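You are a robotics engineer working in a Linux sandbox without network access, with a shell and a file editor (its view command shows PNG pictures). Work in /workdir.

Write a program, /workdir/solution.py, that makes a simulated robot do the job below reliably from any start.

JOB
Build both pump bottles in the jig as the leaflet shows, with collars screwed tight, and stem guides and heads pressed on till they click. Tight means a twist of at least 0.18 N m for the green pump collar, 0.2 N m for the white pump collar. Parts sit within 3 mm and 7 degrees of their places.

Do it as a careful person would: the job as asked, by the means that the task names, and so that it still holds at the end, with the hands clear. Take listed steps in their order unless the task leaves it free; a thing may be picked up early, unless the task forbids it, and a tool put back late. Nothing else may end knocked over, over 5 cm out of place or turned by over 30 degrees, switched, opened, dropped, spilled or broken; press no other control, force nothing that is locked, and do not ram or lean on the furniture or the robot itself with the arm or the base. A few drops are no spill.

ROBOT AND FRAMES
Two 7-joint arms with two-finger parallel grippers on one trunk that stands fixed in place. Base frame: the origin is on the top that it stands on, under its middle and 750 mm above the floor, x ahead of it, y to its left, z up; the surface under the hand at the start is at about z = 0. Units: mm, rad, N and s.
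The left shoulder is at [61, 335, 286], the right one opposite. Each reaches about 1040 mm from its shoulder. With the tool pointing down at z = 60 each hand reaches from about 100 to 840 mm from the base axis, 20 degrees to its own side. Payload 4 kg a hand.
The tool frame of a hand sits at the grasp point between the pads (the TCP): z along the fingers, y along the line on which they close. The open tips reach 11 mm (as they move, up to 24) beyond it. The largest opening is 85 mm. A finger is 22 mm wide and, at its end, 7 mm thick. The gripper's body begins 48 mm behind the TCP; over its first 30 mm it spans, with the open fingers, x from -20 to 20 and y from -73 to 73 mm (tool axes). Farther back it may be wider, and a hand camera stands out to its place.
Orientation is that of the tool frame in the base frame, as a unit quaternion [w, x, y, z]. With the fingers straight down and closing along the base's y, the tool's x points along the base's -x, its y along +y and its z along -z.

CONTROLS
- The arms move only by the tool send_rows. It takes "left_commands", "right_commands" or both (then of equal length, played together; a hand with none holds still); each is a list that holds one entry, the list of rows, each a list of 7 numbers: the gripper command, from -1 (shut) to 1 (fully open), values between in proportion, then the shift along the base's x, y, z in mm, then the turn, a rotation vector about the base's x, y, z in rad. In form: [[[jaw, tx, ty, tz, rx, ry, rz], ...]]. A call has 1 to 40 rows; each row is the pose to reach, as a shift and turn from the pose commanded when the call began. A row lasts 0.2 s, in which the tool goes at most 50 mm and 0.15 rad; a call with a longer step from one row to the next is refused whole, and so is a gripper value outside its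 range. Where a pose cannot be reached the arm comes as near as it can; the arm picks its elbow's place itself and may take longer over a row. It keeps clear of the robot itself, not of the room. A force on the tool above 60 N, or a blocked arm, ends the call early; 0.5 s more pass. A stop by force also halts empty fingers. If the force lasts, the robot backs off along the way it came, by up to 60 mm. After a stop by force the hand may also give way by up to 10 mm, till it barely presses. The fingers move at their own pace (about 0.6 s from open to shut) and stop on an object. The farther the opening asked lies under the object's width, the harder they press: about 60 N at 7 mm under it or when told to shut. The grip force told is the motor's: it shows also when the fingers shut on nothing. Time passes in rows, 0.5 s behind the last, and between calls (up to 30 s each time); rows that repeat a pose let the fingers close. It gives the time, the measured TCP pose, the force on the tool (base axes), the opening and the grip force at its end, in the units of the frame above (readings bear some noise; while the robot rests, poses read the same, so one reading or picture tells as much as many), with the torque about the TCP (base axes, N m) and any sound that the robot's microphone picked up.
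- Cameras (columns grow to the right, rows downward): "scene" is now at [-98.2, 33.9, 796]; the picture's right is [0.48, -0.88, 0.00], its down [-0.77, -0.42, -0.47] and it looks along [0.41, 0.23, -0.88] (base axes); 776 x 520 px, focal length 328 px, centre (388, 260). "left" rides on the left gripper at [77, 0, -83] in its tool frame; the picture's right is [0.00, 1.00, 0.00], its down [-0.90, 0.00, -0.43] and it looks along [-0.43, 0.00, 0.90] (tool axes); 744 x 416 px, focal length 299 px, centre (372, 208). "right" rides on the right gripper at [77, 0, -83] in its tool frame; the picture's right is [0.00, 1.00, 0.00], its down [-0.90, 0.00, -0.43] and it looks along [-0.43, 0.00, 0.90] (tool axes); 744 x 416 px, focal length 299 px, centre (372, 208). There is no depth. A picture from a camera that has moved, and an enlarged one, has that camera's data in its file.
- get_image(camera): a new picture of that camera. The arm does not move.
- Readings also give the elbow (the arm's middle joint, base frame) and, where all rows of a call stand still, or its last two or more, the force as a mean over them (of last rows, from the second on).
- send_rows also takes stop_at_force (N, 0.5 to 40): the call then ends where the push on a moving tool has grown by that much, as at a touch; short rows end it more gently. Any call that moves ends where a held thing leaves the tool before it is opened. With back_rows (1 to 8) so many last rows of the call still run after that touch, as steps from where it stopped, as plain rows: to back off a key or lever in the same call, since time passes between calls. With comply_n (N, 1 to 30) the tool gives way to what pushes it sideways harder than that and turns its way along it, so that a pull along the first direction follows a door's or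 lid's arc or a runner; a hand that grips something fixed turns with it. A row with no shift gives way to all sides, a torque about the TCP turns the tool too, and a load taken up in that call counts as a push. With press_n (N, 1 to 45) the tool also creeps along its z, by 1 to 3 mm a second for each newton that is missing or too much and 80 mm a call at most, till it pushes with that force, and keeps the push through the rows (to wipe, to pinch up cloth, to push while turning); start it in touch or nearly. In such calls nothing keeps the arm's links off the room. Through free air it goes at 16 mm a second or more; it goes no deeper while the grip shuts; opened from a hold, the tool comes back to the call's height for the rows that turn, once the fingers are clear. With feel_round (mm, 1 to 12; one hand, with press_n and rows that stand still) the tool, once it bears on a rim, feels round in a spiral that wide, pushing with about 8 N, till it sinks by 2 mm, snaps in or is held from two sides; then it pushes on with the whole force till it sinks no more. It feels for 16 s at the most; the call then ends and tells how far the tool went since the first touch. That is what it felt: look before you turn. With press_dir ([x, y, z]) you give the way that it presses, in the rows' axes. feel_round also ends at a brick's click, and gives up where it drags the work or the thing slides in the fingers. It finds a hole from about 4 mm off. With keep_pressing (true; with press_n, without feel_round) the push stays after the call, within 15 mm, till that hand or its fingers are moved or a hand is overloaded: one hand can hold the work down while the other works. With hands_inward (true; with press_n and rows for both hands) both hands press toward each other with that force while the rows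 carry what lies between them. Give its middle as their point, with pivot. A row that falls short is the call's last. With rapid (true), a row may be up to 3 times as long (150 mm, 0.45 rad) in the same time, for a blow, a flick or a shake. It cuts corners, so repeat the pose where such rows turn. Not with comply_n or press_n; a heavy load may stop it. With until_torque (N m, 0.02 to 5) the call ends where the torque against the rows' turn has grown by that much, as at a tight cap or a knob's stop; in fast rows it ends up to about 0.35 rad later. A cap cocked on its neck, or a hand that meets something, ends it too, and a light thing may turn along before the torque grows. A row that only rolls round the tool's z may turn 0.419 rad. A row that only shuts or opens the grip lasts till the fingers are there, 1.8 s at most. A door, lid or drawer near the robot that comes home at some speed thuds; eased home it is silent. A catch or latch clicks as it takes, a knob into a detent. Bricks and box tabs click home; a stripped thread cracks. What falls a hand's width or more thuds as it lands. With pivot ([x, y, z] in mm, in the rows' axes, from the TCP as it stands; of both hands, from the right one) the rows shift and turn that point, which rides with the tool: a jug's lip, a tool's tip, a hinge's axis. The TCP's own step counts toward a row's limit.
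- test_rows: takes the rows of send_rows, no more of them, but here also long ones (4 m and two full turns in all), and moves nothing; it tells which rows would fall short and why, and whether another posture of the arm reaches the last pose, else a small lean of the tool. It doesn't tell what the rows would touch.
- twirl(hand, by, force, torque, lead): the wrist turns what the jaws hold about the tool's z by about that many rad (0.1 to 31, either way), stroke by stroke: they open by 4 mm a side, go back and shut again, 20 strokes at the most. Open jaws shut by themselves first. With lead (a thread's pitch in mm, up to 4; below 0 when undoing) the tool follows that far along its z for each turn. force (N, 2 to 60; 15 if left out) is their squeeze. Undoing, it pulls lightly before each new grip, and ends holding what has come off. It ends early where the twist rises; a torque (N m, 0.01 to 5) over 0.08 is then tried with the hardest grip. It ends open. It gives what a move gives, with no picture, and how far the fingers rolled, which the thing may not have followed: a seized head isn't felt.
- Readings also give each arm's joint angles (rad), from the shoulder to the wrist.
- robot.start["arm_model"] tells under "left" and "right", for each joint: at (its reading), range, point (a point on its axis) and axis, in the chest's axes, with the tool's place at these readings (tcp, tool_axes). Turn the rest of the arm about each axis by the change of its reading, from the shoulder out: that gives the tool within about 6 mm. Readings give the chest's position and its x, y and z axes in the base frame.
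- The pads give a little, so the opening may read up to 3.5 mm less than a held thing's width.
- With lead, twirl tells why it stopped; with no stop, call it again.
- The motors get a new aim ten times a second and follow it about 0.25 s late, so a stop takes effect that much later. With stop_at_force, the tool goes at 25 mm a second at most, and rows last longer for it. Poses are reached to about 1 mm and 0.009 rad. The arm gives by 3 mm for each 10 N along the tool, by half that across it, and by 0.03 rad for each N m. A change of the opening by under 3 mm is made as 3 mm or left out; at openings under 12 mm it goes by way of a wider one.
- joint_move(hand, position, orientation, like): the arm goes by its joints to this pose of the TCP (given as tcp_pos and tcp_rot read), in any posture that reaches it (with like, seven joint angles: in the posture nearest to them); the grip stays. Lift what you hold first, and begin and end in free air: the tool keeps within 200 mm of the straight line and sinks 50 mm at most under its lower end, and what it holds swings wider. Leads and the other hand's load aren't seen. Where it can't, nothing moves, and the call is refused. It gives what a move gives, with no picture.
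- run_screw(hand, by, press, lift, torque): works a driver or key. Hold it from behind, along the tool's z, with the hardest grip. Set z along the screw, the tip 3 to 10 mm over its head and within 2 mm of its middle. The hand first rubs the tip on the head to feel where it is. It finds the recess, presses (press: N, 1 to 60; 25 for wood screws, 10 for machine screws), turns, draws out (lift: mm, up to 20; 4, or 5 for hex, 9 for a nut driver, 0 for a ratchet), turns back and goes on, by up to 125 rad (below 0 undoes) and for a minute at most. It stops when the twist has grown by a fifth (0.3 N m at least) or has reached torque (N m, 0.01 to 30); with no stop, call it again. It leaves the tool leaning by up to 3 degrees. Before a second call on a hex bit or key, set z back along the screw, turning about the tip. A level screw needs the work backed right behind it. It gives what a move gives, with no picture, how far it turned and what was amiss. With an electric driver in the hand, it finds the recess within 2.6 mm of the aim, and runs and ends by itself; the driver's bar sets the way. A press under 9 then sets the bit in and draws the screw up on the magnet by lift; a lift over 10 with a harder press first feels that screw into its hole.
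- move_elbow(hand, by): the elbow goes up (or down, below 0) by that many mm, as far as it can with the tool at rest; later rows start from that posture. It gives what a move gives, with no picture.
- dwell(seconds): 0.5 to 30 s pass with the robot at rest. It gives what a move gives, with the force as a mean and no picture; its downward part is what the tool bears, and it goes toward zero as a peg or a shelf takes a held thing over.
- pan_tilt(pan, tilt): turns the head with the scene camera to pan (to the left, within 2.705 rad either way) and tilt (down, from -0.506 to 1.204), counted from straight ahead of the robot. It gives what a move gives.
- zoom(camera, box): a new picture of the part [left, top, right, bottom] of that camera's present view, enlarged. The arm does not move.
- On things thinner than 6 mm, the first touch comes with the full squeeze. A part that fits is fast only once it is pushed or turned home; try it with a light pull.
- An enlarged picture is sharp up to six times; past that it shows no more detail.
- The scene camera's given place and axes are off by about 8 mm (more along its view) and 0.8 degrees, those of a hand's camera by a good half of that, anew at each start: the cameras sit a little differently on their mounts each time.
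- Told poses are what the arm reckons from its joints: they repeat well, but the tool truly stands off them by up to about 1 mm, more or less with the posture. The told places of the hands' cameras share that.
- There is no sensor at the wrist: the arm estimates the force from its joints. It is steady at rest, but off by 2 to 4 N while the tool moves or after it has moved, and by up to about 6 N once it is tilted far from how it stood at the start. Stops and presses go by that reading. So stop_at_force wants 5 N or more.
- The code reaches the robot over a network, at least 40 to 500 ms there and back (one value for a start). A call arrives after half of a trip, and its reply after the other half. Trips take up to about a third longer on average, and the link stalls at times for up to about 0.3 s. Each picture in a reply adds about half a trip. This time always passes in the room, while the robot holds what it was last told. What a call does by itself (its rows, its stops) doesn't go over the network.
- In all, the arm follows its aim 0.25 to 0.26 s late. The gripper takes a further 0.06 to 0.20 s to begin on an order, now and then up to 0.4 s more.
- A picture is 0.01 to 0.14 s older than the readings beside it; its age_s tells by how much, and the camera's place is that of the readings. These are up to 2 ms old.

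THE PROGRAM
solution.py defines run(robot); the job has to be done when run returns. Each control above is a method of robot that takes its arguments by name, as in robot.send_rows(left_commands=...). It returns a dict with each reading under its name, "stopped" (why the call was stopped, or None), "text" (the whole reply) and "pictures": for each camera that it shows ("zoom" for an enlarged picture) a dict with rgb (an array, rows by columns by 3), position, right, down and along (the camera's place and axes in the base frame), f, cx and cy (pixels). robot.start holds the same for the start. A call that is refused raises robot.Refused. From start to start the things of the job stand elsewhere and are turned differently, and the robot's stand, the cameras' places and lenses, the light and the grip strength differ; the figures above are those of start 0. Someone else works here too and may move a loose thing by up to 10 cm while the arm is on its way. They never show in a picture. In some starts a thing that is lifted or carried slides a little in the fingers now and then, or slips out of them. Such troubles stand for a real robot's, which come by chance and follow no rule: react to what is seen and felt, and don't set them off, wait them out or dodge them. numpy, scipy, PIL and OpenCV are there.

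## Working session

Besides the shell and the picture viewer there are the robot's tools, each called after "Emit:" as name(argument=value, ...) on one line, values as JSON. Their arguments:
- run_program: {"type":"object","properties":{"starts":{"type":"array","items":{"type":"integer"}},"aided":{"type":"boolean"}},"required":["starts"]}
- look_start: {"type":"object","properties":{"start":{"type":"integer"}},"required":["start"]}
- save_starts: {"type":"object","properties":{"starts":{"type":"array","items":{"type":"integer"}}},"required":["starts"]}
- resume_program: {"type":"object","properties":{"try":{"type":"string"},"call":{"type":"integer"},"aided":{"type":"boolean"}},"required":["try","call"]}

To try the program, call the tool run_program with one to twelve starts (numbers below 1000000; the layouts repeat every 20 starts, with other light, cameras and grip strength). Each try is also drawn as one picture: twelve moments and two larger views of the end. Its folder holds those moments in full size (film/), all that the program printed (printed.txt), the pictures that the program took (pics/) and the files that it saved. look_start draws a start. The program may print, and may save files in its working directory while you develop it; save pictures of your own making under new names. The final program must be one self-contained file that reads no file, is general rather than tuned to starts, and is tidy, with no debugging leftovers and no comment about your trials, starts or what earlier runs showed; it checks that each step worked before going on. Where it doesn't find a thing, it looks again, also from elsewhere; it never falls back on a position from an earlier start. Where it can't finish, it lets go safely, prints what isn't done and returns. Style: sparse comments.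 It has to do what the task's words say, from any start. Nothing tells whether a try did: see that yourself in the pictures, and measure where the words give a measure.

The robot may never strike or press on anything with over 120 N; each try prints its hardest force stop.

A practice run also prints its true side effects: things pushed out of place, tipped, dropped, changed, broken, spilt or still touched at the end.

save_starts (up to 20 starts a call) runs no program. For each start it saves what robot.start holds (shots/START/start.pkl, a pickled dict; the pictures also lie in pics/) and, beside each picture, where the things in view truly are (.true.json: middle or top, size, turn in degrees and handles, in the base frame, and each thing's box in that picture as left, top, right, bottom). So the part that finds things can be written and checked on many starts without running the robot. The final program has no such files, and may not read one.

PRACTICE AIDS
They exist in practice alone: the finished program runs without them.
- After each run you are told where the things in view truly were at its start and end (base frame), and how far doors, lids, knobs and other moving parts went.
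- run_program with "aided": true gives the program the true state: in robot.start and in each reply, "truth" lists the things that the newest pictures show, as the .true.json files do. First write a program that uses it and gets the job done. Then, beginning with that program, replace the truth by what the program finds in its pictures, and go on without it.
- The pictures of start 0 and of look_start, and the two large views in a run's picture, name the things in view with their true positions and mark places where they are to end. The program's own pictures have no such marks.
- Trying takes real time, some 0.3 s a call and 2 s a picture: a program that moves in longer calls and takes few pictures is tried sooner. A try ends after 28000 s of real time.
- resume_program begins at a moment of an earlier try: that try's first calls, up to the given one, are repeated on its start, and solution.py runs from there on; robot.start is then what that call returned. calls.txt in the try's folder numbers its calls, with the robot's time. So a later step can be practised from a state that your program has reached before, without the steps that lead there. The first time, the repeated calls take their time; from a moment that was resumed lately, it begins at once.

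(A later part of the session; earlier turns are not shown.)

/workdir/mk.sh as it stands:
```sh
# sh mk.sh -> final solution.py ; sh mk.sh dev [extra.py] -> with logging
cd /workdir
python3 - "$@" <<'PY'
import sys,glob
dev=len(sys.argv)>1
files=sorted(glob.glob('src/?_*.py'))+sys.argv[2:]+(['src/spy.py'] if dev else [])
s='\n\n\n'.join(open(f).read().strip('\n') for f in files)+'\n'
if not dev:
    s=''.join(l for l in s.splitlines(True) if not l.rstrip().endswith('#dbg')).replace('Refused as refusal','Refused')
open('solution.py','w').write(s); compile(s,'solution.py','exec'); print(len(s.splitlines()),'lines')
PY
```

```bash
cd /workdir && cat src/e_arm.py; cat src/spy.py
```

```text
# ---------------------------------------------------------------- one arm and its camera

CAMERA_PLACE = vec(76.5, 0, -83)
TOOL_DOWN = np.diag([-1., 1., -1.])
PARKED = vec(0, -.42, 0, 1.35, 0, .95, 0)
SWIVELS = 0., -.45, .45
ALL_ROUND = np.arange(16) * np.pi / 8


class Arm:
    """One hand; p and R are the pose that it is commanded to."""

    def __init__(self, robot, side, readings):
        self.robot, self.side, self.readings = robot, side, readings
        self.opening, self.held, self.grip_height, self.failed = self.gap, None, 0., []
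        self.resync()
        picture = robot.start['pictures'][side]
        self.mount = self.R.T @ View(picture).axes
        self.lens = picture['f'], vec(picture['cx'], picture['cy'])
        self.correction, self.cast = np.zeros(6), np.zeros(3)
        self.first_view, self.first_gap = self.view(picture), self.gap

    @property
    def gap(self):
        return float(self.read('finger_gap'))

    def read(self, name):
        return np.array(self.readings[f'{self.side}_{name}'], float)

    def joints(self):
        return self.read('joint angles') * JOINT_SIGNS[self.side]

    def measured(self):
        return self.read('tcp_pos'), Rotation.from_quat(np.roll(self.read('tcp_rot'), -1)).as_matrix()

    def resync(self):
        self.p, self.R = self.measured()

    def call(self, control, **arguments):
        reply = getattr(self.robot, control)(**arguments)
        self.readings.update(reply)
        return reply

    def rows(self, steps, **options):
        """Sends rows of shift and turn; returns the reply."""
        jaw = float(np.clip(self.opening / 42.5 - 1, -1, 1))
        reply = self.call('send_rows', **{self.side + '_commands': [[[jaw, *map(float, s)] for s in steps]]}, **options)
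        if reply['stopped'] or 'press_n' in options:
            self.resync()
        else:
            self.p, self.R = self.p + steps[-1][:3], turn(steps[-1][3:]) @ self.R
        return reply

    def line(self, p, R=None, step=40., **options):
        """Goes straight to a pose; returns why it stopped short, if it did."""
        change = np.r_[p - self.p, np.zeros(3) if R is None else rotvec(R @ self.R.T)]
        count = int(np.clip(np.ceil(max(norm(change[:3]) / step, norm(change[3:]) / .12)), 1, 39))
        return self.rows(np.outer(np.minimum(np.arange(1, count + 2) / count, 1), change), **options)['stopped']

    def move(self, p, R=None):
        """Goes straight through free air."""
        stopped = self.line(p, R, 30.)
        if stopped or norm(self.read('tcp_pos') - p) > 6:
            self.resync()
            raise Trouble(f"the {self.side} hand did not get through ({stopped or 'it fell short'})")

    def touch(self, p, step):
        """Goes straight on, slowly, till it meets something; returns whether it did."""
        start, R, way = self.p, self.R, unit(p - self.p)
        if not self.line(p, step=step, stop_at_force=7):
            return False
        self.p, self.R = start + way * ((self.p - start) @ way), R
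        return True

    def wobble(self, point):
        """Presses lightly while the tool rocks round a point."""
        turns, lever = np.r_[.06 * heading(np.arange(9) * np.pi / 3), np.zeros((2, 3))], point - self.p
        self.rows(np.c_[lever - turn(turns) @ lever, turns], press_n=6, press_dir=[0, 0, -1])

    def grip(self, opening):
        self.opening = opening
        self.rows(np.zeros((2, 6)))

    def ease(self):
        """Rises till the hand bears on nothing."""
        for _ in range(5):
            push = self.read('ft_force')[2]
            if push < 4:
                break
            self.line(self.p + .3 * push * UP)

    def holds(self):
        return self.held is not None and abs(self.gap - self.held.kind.width) < 3.5

    def holding(self):
        """The held part where it is now."""
        if not self.holds():
            raise Trouble(f'the {self.held} is not between the fingers')
        return self.held.carried(*self.measured())

    def hold(self):
        """The tool's place and axes in the held part's frame."""
        return -self.held.R.T @ self.held.foot, self.held.R.T

    def pose_for(self, foot, axes):
        """The tool's pose that gives the held part this foot and these axes; a round part keeps its roll."""
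        R = axes @ self.held.R.T if self.held.kind is HEAD else swing(self.R @ self.held.R[:, 2], axes[:, 2]) @ self.R
        return foot - R @ self.held.foot, R

    def release(self):
        """Lets go of the held part and returns it."""
        self.ease()
        part, self.held = self.holding(), None
        self.grip(part.kind.width + 10)
        return part

    def jump(self, p, R, u):
        """Goes by the joints, to the posture nearest to u."""
        quaternion = np.roll(Rotation.from_matrix(R).as_quat(), 1)
        reply = self.call('joint_move', hand=self.side, position=p.tolist(), orientation=quaternion.tolist(),
                          like=(u * JOINT_SIGNS[self.side]).tolist())
        self.p, self.R = p, R
        if reply['stopped']:
            self.resync()
            raise Trouble(f"the {self.side} arm was stopped on its way ({reply['stopped']})")

    def look(self, X):
        """An enlarged picture that takes in the points X."""
        f, middle = self.lens
        q = (X - self.p - self.R @ CAMERA_PLACE) @ self.R @ self.mount
        uv = np.clip(q[:, :2] / np.maximum(q[:, 2:], 1) * f + middle, 0, 2 * middle)
        half = middle * np.clip((np.ptp(uv, axis=0) / 2 / middle).max(), 1 / 6, 1)
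        centre = np.clip((uv.min(0) + uv.max(0)) / 2, half, 2 * middle - half)
        reply = self.call('zoom', camera=self.side, box=np.r_[centre - half, centre + half].tolist())
        return self.view(reply['pictures']['zoom'])

    def view(self, picture):
        view = View(picture, cast=self.cast)
        p, R = self.read('tcp_pos'), view.axes @ self.mount.T
        view.hand, view.told = (p, R), (p + R @ CAMERA_PLACE, view.axes)
        view.screens = finger_boxes(p, R, self.gap)
        view.correct(self.correction)
        view.index = len(self.robot.log) - 1  #dbg
        return view

    def spheres(self, p, R, elbow, wrist, gap, load=None):
        """The hand, the arm and a load as spheres, for each pose."""
        hand, radii = hand_spheres(gap)
        if load:
            hand, radii = (np.concatenate(pair) for pair in zip((hand, radii), load.spheres()))
        links, link_radii = arm_spheres(self.side, elbow, wrist)
        return np.concatenate([p[..., None, :] + hand @ R.swapaxes(-1, -2), links], -2), np.r_[radii, link_radii]

    def solids(self):
        wrist = self.p - HAND * self.R[:, 2]
        X, radii = self.spheres(self.p, self.R, self.read('elbow'), wrist, self.gap)
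        return [ball(x, r + 10) for x, r in zip(X, radii)] + [ball(self.p, self.gap / 2 + 25)]

    def postures(self, p, R, gap, solids, swivels=SWIVELS):
        """For each swivel and pose: joint angles, the margin to the arm's limits and the room round hand and arm."""
        results = []
        for swivel in swivels:
            u, margin = inverse(self.side, p, R, swivel)
            room = np.full(len(p), -1.)
            ok = margin > 0
            if ok.any():
                room[ok] = clearance(*self.spheres(*forward(self.side, u[ok]), gap), solids)
            results.append((u, margin, room))
        return [np.array(column) for column in zip(*results)]

    def all_paths(self, stops, R, gap, solids, swivels=SWIVELS):
        """For each swivel and each straight path through stops (count, n, 3): the postures along it, and its cost."""
        stops = np.concatenate([stops[:1]] + [[(a + b) / 2, b] for a, b in zip(stops, stops[1:])])
        shape = len(swivels), *stops.shape[:2]
        u, margin, room = self.postures(stops.reshape(-1, 3), np.tile(R, (len(stops), 1, 1)), gap, solids, swivels)
        u, margin, room = u.reshape(*shape, 7), margin.reshape(shape).min(1), room.reshape(shape).min(1)
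        return u, (awkwardness(u).max(1) + .5 * np.abs(swivels)[:, None] + np.maximum(20 - margin, 0) / 10 + tightness(room)
                   + 99 * ((margin < 2) | (abs(np.diff(u, axis=1)).max((1, 3)) > .9)))

    def paths(self, stops, R, gap, solids):
        """The best first posture for each path, and its cost."""
        u, cost = self.all_paths(stops, R, gap, solids)
        return u[cost.argmin(0), 0, np.arange(len(R))], cost.min(0)

    def room_on_way(self, stops, solids):
        """By how much the swings through these postures are roomier than they need be."""
        u = np.concatenate([a + np.linspace(0, 1, 25)[:, None] * (b - a) for a, b in zip(stops, stops[1:])])
        p, R, elbow, wrist = forward(self.side, u)
        tips = p[:, None] + finger_points(self.gap) @ R.swapaxes(-1, -2)
        room = np.minimum(clearance(*self.spheres(p, R, elbow, wrist, self.gap, self.held), solids),
                          clearance(tips, 5, solids))
        return room.min() - min(14, room[0] - 2, max(room[-1], -6) - 2)

    def routes(self, start, end, solids):
        """The free ways between two postures, as lists of postures to pass; the direct one first."""
        def toward_park(u, share):
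            return u + share * (np.r_[PARKED[:6], u[6]] - u)
        middle = (start + end) / 2
        detours = np.random.default_rng(0).normal(size=(150, 7)) * np.outer(np.linspace(.05, .5, 150), [1, 1, 0, 1, 0, 1, 0])
        ways = [[]] + [[u] for u in middle + detours if .4 < u[3] < 2.4 and abs(u[5]) < 1.9]
        ways += [[toward_park(start, share), toward_park(end, share)] for share in (.15, .3, .6)] + [[toward_park(middle, 1)]]
        narrow = []
        for way in ways:
            room = self.room_on_way([start, *way, end], solids)
            if room >= 0:
                yield way
            elif room > -10:
                narrow.append((room, way))
        yield from (way for _, way in sorted(narrow, key=lambda pair: -pair[0]))

    def travel(self, p, R, u, solids):
        """Goes by the joints to a pose; returns False if there is no way."""
        for _ in range(3):
            start = self.joints()
            for way in islice(self.routes(start, u, solids), 12):
                try:
                    for via in way:
                        self.jump(*forward(self.side, via)[:2], via)
                    self.jump(p, R, u)
                    return True
                except self.robot.Refused as refusal:
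                    note('refused', refusal)  #dbg
                    if abs(self.joints() - start).max() > .01:
                        break
            else:
                break
        return False

    def parked(self):
        return abs(self.joints() - PARKED)[:6].max() < .2

    def park(self, solids):
        u = np.r_[PARKED[:6], np.clip(self.joints()[6], -2, 2)]
        if self.parked() or self.travel(*forward(self.side, u)[:2], u, solids):
            return
        self.line(self.p + 80 * UP * (self.p[2] < 400))
        if not self.travel(*forward(self.side, u)[:2], u, solids):
            raise Trouble(f'the {self.side} arm cannot get out of the way')

    def vantage(self, target, distance, side, rolls, solids, slants=(2, 15, 28, 40)):
        """Brings the camera to look at a target from about the given side (a unit vector), with about one of the rolls."""
        azimuths = np.arange(12 if any(slants) else 1) * np.pi / 6
        azimuth, slant, roll = grid(azimuths, np.radians(slants), ALL_ROUND).reshape(-1, 3).T
        out = heading(azimuth) * np.sin(slant)[:, None] + UP * np.cos(slant)[:, None]
        R = swing(UP, out) @ about(2, roll) @ np.diag([1., -1., -1.]) @ about(0, -.22) @ self.mount.T
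        p = target + distance * out - R @ (CAMERA_PLACE + self.mount @ self.correction[:3])
        u, margin, room = self.postures(p, R, self.gap, solids)
        cost = (3 * norm(out - side) + abs(wrap(np.subtract.outer(roll, rolls))).min(1) + .15 * abs(u - self.joints()).max(-1)
                + awkwardness(u) + .3 * np.abs(SWIVELS)[:, None] + 99 * ((margin < 12) | (room < 15)))
        for k, i in zip(*cheapest(cost, 30)):
            if self.travel(p[i], R[i], u[k, i], solids):
                return
        raise Trouble(f'the {self.side} camera cannot get a view')

import sys, pickle, time, traceback
np.set_printoptions(precision=2, suppress=True, linewidth=220)
_spy = None
def note(*a):
    print('[%d %.0fs]' % (len(_spy.log), _spy.now) if _spy else '', *a, flush=True)
class Spy:
    def __init__(s, robot):
        s._r = robot; s.start = robot.start; s.Refused = robot.Refused; s.now = 0
        s.log = [('start', {}, s._slim(robot.start))]; s.truth = {}
    def _slim(s, r):
        r = dict(r)
        r['pictures'] = {k: {a: b for a, b in p.items() if a != 'rgb'} for k, p in (r.get('pictures') or {}).items()}
        return r
    def __getattr__(s, name):
        f = getattr(s._r, name)
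        def g(**k):
            try: r = f(**k)
            except s.Refused as e:
                s.log.append((name, k, str(e))); raise
            s.log.append((name, k, s._slim(r))); s.now = r.get('time', s.now)
            x = [l for l in r['text'].split('\n') if l.startswith('heard') or l.startswith('stopped') and 'asked' not in l or 'leant' in l]
            if x: note('   TEXT', name, x)
            return r
        return g
_run = run
def run(robot):
    global _spy
    so = sys.stdout; sys.stdout = open('out.txt', 'w'); _spy = Spy(robot); t0 = time.process_time()
    try: _run(_spy)
    except Exception: traceback.print_exc(file=sys.stdout)
    finally:
        note('cpu %.0f' % (time.process_time() - t0))
        pickle.dump(_spy.log, open('log.pkl', 'wb')); sys.stdout.close(); sys.stdout = so
        print(''.join(l[:200] for l in open('out.txt').readlines()[-2:]))
```

```bash
cd /workdir && cat src/g_room.py; sh mk.sh dev
```

```text
# ---------------------------------------------------------------- finding the way round the work

COLOURS = ('blue', 'green'), ('brown', 'white')
SMALL_PARTS, TALL_PARTS, PATCH = vec(70, -195, 0), vec(60, 175, 0), vec(150, 125)
PEGS = (-100, 5.5, 14), (-60, 4.2, 19), (-20, 8, 19), (100, 4, 19)


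class Pump:
    """A socket of the jig and what has been put into it."""

    def __init__(self, glass, trim, socket):
        self.glass, self.trim = glass, trim
        self.parts = {SOCKET: Part(SOCKET, glass, socket.copy())}
        self.axis = socket[:2].copy()
        self.turned, self.twist, self.tight = 0., 0., False

    def model(self, kind):
        colours = {BOTTLE: self.glass, CHAMBER: 'cream', PISTON: 'cream', BALL: 'steel', SPRING: 'steel'}
        return Part(kind, colours.get(kind, self.trim), bare=CHAMBER_BARE * (kind is CHAMBER))

    def fitted(self, kind, axes):
        """The part as it looks when it has just been put in."""
        foot = vec(*self.axis, kind.rest if kind is COLLAR else kind.seat)
        return Part(kind, self.model(kind).colour, foot, axes, {CHAMBER: CHAMBER_BARE, PISTON: 32.}.get(kind, 0.))

    def shift(self, shift):
        self.axis = self.axis + shift[:2]
        for part in self.parts.values():
            part.foot = part.foot + shift


class Bench:
    """Both arms, and what is known of the things round them."""

    def __init__(self, robot):
        self.robot, self.readings = robot, dict(robot.start)
        self.arms = [Arm(robot, side, self.readings) for side in SHOULDER]
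        self.left, self.right = self.arms
        self.fixed = [block((-300, -1200, -200), (1200, 1200, 0)), Rod(vec(0, 0, 0), vec(0, 0, 130), 65),
                      Rod(vec(0, 0, 0), vec(-40, 0, 850), 45)]
        self.fixed += [Rod(s * vec(1, 1, 0), s + 30 * UP, 58) for s in SHOULDER.values()]
        self.fittings, self.loose, self.pumps, self.pedestals = {}, [], [], []
        self.last_seen, self.fallen, self.vacated = {}, set(), []
        self.jig_doubted = False

    def other(self, arm):
        return self.arms[arm is self.left]

    def known(self):
        return self.loose + [part for pump in self.pumps for part in pump.parts.values() if part.kind is not SOCKET]

    def ceiling(self):
        """The height over which things are carried."""
        return max([141] + [part.points()[:, 2].max() for part in self.known()]) + 18

    def solids(self, arm=None, without=()):
        things = self.fixed + [s for group in self.fittings.values() for s in group]
        things += [s for part in self.known() if part not in without for s in part.solids()]
        return things + (self.other(arm).solids() if arm else [])

    def make_way(self, arm):
        self.other(arm).park(self.solids(self.other(arm)))

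    def set_jig(self, sockets):
        self.sockets, self.jig = sockets, sockets.mean(0) * vec(1, 1, 0)
        along = unit(sockets[0] - sockets[1])
        self.jig_axes = np.stack([np.cross(along, UP), along, UP], 1)
        self.spout_axes = self.jig_axes @ about(2, np.pi / 2)
        self.fittings['jig'] = [Box(self.jig + UP * JIG_TOP / 2, self.jig_axes, (50.5, 90.5, JIG_TOP / 2))]

    def find_jig(self):
        """Finds the jig, the wall and the leaflet roughly, with the head's camera."""
        view = View(self.robot.start['pictures']['scene'])
        pan, tilt = self.readings['head pan, tilt']
        for turned in (0, .35, -.35, None):
            sockets = find_rings(view, vec(300, 100, 0), 500, 2.)
            if sockets is not None:
                break
            if turned is None:
                raise Trouble('the jig is not to be seen')
            if not turned:
                for arm in self.arms:
                    arm.park(self.solids(arm))
            self.robot.pan_tilt(pan=pan + turned, tilt=tilt)
            view = View(self.robot.get_image(camera='scene')['pictures']['scene'])
        self.set_jig(sockets)
        self.borders = [(point - self.jig, inward) for _, point, inward in room_borders(view, self.jig)]
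        self.fence()
        self.fittings['parts board'] = [block(self.jig + vec(-200, -400, 0), self.jig + vec(300, -90, 70))]
        self.fittings['rack'] = [block(self.jig + vec(-130, 90, 0), self.jig + vec(300, 400, 145))]

    def fence(self):
        """Keeps the arms off the wall, the leaflet and the unexplored side of the table."""
        (wall, into_wall), (leaflet, into_leaflet) = self.borders
        axes = np.stack([into_wall, np.cross(UP, into_wall), UP], 1)
        self.fittings['wall'] = [Box(self.jig + wall + 195 * into_wall, axes, (200, 1500, 1500))]
        axes = np.stack([into_leaflet, np.cross(UP, into_leaflet), UP], 1) @ about(1, .38)
        self.fittings['leaflet'] = [Box(self.jig + leaflet + axes @ vec(292, 0, 0), axes, (300, 900, 310))]
        self.fittings['clutter'] = [block((170, -1100, 0), (1100, self.jig[1] - 430, 270))]

    def calibrate(self, arm):
        """Fits the camera's mounting and the jig's place to views of the two rings."""
        self.make_way(arm)
        views, edges = [], []
        roll = np.pi / 2 if arm is self.left else -np.pi / 2
        for way, shift in ((1, -115), (1, 55), (-1, 55), (-1, -115), (0, -80), (0, 30), (2, -30)):
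            arm.vantage(self.jig + vec(0, shift, JIG_TOP), 235, UP, [way * roll], self.solids(arm))
            view = arm.look(self.jig + grid([-65, 65], [-105, 105], [JIG_TOP]).reshape(-1, 3) @ self.jig_axes.T)
            rough = find_rings(view, self.jig, 140, 1.)
            note('cal', arm.side, arm.p, arm.joints(), rough is not None)  #dbg
            if rough is None:
                continue
            views.append(view)
            edges.append([ring_edge(view, centre) for centre in rough])
            if len(views) >= 4:
                arm.first_view.correct(fit_rings(views[-4:], edges[-4:], rough)[1])
                sockets, correction, misfit = fit_rings(views[-4:], edges[-4:], rough, more=pad_misfit(arm.first_view, arm.first_gap))
                if misfit < .5 and abs(correction).max() < 25:
                    self.set_jig(sockets)
                    bare = sockets.mean(0) + grid([-44, -40, 40, 44], [-6, 0, 6], [0]).reshape(-1, 3) @ self.jig_axes.T
                    arm.correction = correction
                    arm.cast = np.median([tones(view.rectified(bare)) for view in views], (0, 1)) * vec(0, 1, 1)
                    note('fit', sockets[:, :2].ravel(), correction, arm.cast, round(misfit, 3))  #dbg
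                    return
        raise Trouble(f'the {arm.side} camera does not see the jig well')

    def follow_jig(self, arm):
        """Where there is doubt, looks whether the jig has been moved; what stands in it goes along."""
        if not self.jig_doubted:
            return
        self.jig_doubted = False
        self.make_way(arm)
        arm.vantage(self.jig + JIG_TOP * UP, 380, UP, ALL_ROUND[::4], self.solids(arm))
        view = arm.look(self.jig + grid([-200, 200], [-200, 200], [JIG_TOP]).reshape(-1, 3))
        rough = find_rings(view, self.jig, 230, 1.)
        if rough is not None:
            sockets, _, misfit = fit_rings([view], [[ring_edge(view, centre) for centre in rough]], rough, arm.correction)
            note('jig', sockets - self.sockets, misfit)  #dbg
            if misfit < .8 and norm(sockets - self.sockets).max() > 2:
                for pump, shift in zip(self.pumps, sockets - self.sockets):
                    pump.shift(shift)
                self.set_jig(sockets)

    def views_of(self, arm, centre, half):
        """Pictures of a level patch from four sides."""
        self.make_way(arm)
        corners, views = centre + grid([-half[0], half[0]], [-half[1], half[1]], [0]).reshape(-1, 3), []
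        for azimuth in np.radians([-45, 45, 135, -135]):
            arm.vantage(centre, max(2.6 * half[1], 230) + centre[2] / 2, unit(UP + .55 * heading(azimuth)), [0, np.pi], self.solids(arm))
            views.append(develop(arm.look(corners), centre))
        return views

    def find_board(self, views, centre):
        """Finds the parts board by its outline; the balls are looked for on its pedestals."""
        span = np.arange(-250, 250, 1.)
        X = grid(centre[0] + span, centre[1] + span, [BOARD_TOP])[:, :, 0]
        mask = (hull(views, 'not wood', X) > .6) & (clearance(X[..., None, :], 0, self.fittings['jig'] + self.fittings['leaflet']) > 5)
        mask = cv2.morphologyEx(np.uint8(mask), cv2.MORPH_OPEN, cv2.getStructuringElement(cv2.MORPH_ELLIPSE, (81, 81)))
        for contour in cv2.findContours(mask, cv2.RETR_EXTERNAL, cv2.CHAIN_APPROX_NONE)[0]:
            corners = cv2.boxPoints(cv2.minAreaRect(contour))[:, ::-1] + X[0, 0, :2]
            short, long = sorted(np.diff(corners[:3], axis=0), key=norm)
            note('board', corners.mean(0), norm(long), norm(short), np.degrees(np.arctan2(long[1], long[0])))  #dbg
            if abs(norm(long) - 244) < 12 and abs(norm(short) - 124) < 12:
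                middle, axes = vec(*corners.mean(0), 0), about(2, wrap(2 * np.arctan2(long[1], long[0])) / 2)
                places = {x: [middle + axes @ vec(x, y, 0) for y in (-35, 25)] for x, _, _ in PEGS}
                self.fittings['parts board'] = [Box(middle, axes, (122, 62, BOARD_TOP))]
                self.fittings['pegs'] = [Rod(foot, foot + top * UP, radius) for x, radius, top in PEGS for foot in places[x]]
                self.pedestals = [foot + BALL_FOOT * UP for foot in places[PEGS[0][0]]]
                return

    def find_rack(self):
        """Places the rack by the chambers that hang in it."""
        feet = [part.foot * vec(1, 1, 0) for part in self.loose if part.kind is CHAMBER and lean(part.R[:, 2]) < .2]
        if len(feet) == 2 and abs(norm(feet[0] - feet[1]) - 70) < 4:
            along, middle = unit(feet[0] - feet[1]), (feet[0] + feet[1]) / 2
            axes = np.stack([np.cross(along, UP), along, UP], 1)
            self.fittings['rack'] = [Box(middle + (RACK_TOP - 3) * UP, axes, (30, 70, 3))]
            self.fittings['rack posts'] = [Box(middle + axes @ vec(0, y, 62), axes, (28, 6, 62)) for y in (-62, 62)]
        elif feet and 'rack posts' not in self.fittings:
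            self.fittings['rack'] = [Rod(foot, foot + RACK_TOP * UP, 45) for foot in feet]

    def screens(self, without=()):
        boxes = self.fittings['jig'] + (self.fittings['rack'] if 'rack posts' in self.fittings else [])
        return boxes + [box for part in self.known() if part not in without for box in part.screens()]

    def missing(self, *kinds):
        """Models of the parts of these kinds whose place is not known."""
        models = [pump.model(kind) for pump in self.pumps for kind in ORDER]
        for part in self.known() + [arm.held for arm in self.arms if arm.held]:
            models.remove(next(model for model in models if str(model) == str(part)))
        return [model for model in models if model.kind in kinds]

    def at_place(self, part):
        return [other for other in self.loose if norm(other.middle() - part.middle()) < 5]

    def forget(self, part):
        """Notes that a loose part is no longer at its place."""
        self.loose = [other for other in self.loose if other not in self.at_place(part)]
        self.last_seen[part.kind] = part.middle()
        self.vacated.append(part)

    def suspicion(self, part):
        """How often such a part has been found gone from this place."""
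        return sum(other.kind is part.kind and norm(other.middle() - part.middle()) < 8 for other in self.vacated)

    def survey(self, centre, kinds, tumbled=False):
        """Looks over a patch of the table for the missing parts of some kinds, and for those that have left it."""
        tall = tumbled or BOTTLE in kinds or CHAMBER in kinds
        arm = self.left if centre[1] > self.jig[1] - 60 else self.right
        views = self.views_of(arm, vec(*centre[:2], 70 if tall else 15), PATCH)
        for part in self.loose:
            screens = self.screens([part])
            if (abs(part.middle() - centre)[:2] < PATCH).all() and (support(part, views, screens)[1] > 15).sum() > 2:
                if rating(refined(part, views, screens), views, screens) < .3 and part.kind is not BALL:
                    note('gone', part, part.foot)  #dbg
                    self.forget(part)
                    kinds = [*kinds, part.kind]
        if self.missing(BALL) and BALL in kinds:
            self.find_board(views, centre)
            self.find_balls(views)
        low, high = vec(*centre[:2] - PATCH - 45, 1), vec(*centre[:2] + PATCH + 45, 200 if tumbled else 146 if tall else 64)
        for group in ([CHAMBER], [kind for kind in ORDER if kind not in (CHAMBER, BALL)]):
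            solids = self.fixed + [solid for name in ('jig', 'wall', 'leaflet') for solid in self.fittings[name]]
            solids += [solid for part in self.known() for solid in part.solids()]
            found = search(self.missing(*set(group) & set(kinds)), views, low, high, solids, self.screens(), tumbled)
            self.admit([part for part in found if self.borne(part, solids)])
            self.find_rack()

    def borne(self, part, solids):
        """Whether a part so placed would neither stick in something nor float."""
        X = part.points()
        stuck = min(clearance(X, 0, solids), part.lowest()) < -3.5
        return not stuck and (part.lowest() < CHAMBER_FOOT + 3 or clearance(X, 0, self.solids()) < 3)

    def admit(self, found):
        """Takes the likeliest of the parts found for the missing ones."""
        for part in found:
            part.score -= .15 * self.suspicion(part)
        self.found = found  #dbg
        for part in sorted(found, key=lambda part: -part.score + .3 * (part.kind is SPRING)):
            wanted = str(part) in map(str, self.missing(part.kind))
            if wanted and part.score > .45 and not any(overlap(part, other) or overlap(other, part) for other in self.loose):
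                note('found', part, part.foot, part.R[:, 2], round(part.score, 2))  #dbg
                self.loose.append(part)

    def find_balls(self, views):
        screens = self.screens()
        for part in [refined(Part(BALL, 'steel', foot), views, screens) for foot in self.pedestals]:
            note('ball', part.foot, rating(part, views, screens))  #dbg
            if self.missing(BALL) and self.suspicion(part) < 2 and not any(overlap(part, other) for other in self.loose):
                self.loose.append(part)

    def hunt(self, kind, patches=6):
        """Looks for the missing parts of a kind, where one was last seen and then farther round."""
        usual = self.jig + (TALL_PARTS if kind in (BOTTLE, CHAMBER) else SMALL_PARTS)
        centres = [self.last_seen.get(kind, usual), usual, self.jig + vec(30, 0, 0)]
        centres += [usual + shift for shift in (vec(-130, 0, 0), vec(130, 0, 0), (usual - self.jig) * vec(0, .6, 0))]
        for k, centre in enumerate(centres[:patches]):
            if self.missing(kind):
                try:
                    self.survey(centre, [kind], k > 0 or kind in self.fallen)
                except Trouble as trouble:
                    print(trouble)

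    def free_spots(self, near):
        """A few bare places on the table with room round them and away from the pumps, and their costs."""
        X = self.jig + grid(np.arange(-80, 201, 20), np.arange(-340, 100, 20), [0]).reshape(-1, 3)
        room = clearance(X[:, None] + 3 * UP, 0, self.solids()[1:], 70.)
        apart = np.min([norm(X[:, :2] - pump.axis) for pump in self.pumps], 0)
        cost = (70 - room) / 10 + np.maximum(150 - apart, 0) / 20 + norm((X - near)[:, :2]) / 150 + 99 * (room < 35)
        chosen = []
        for i in cheapest(cost, 200)[0]:
            if len(chosen) < 4 and all(norm(X[i] - X[k]) > 70 for k in chosen):
                chosen.append(i)
        return X[chosen], cost[chosen]

    def explore(self):
        self.find_jig()
        self.calibrate(self.right)
        self.pumps = [Pump(glass, trim, socket) for (glass, trim), socket in zip(COLOURS, self.sockets)]
        self.survey(self.jig + SMALL_PARTS, ORDER[2:])
        self.calibrate(self.left)
        self.survey(self.jig + TALL_PARTS, ORDER[:2])
2115 lines
```

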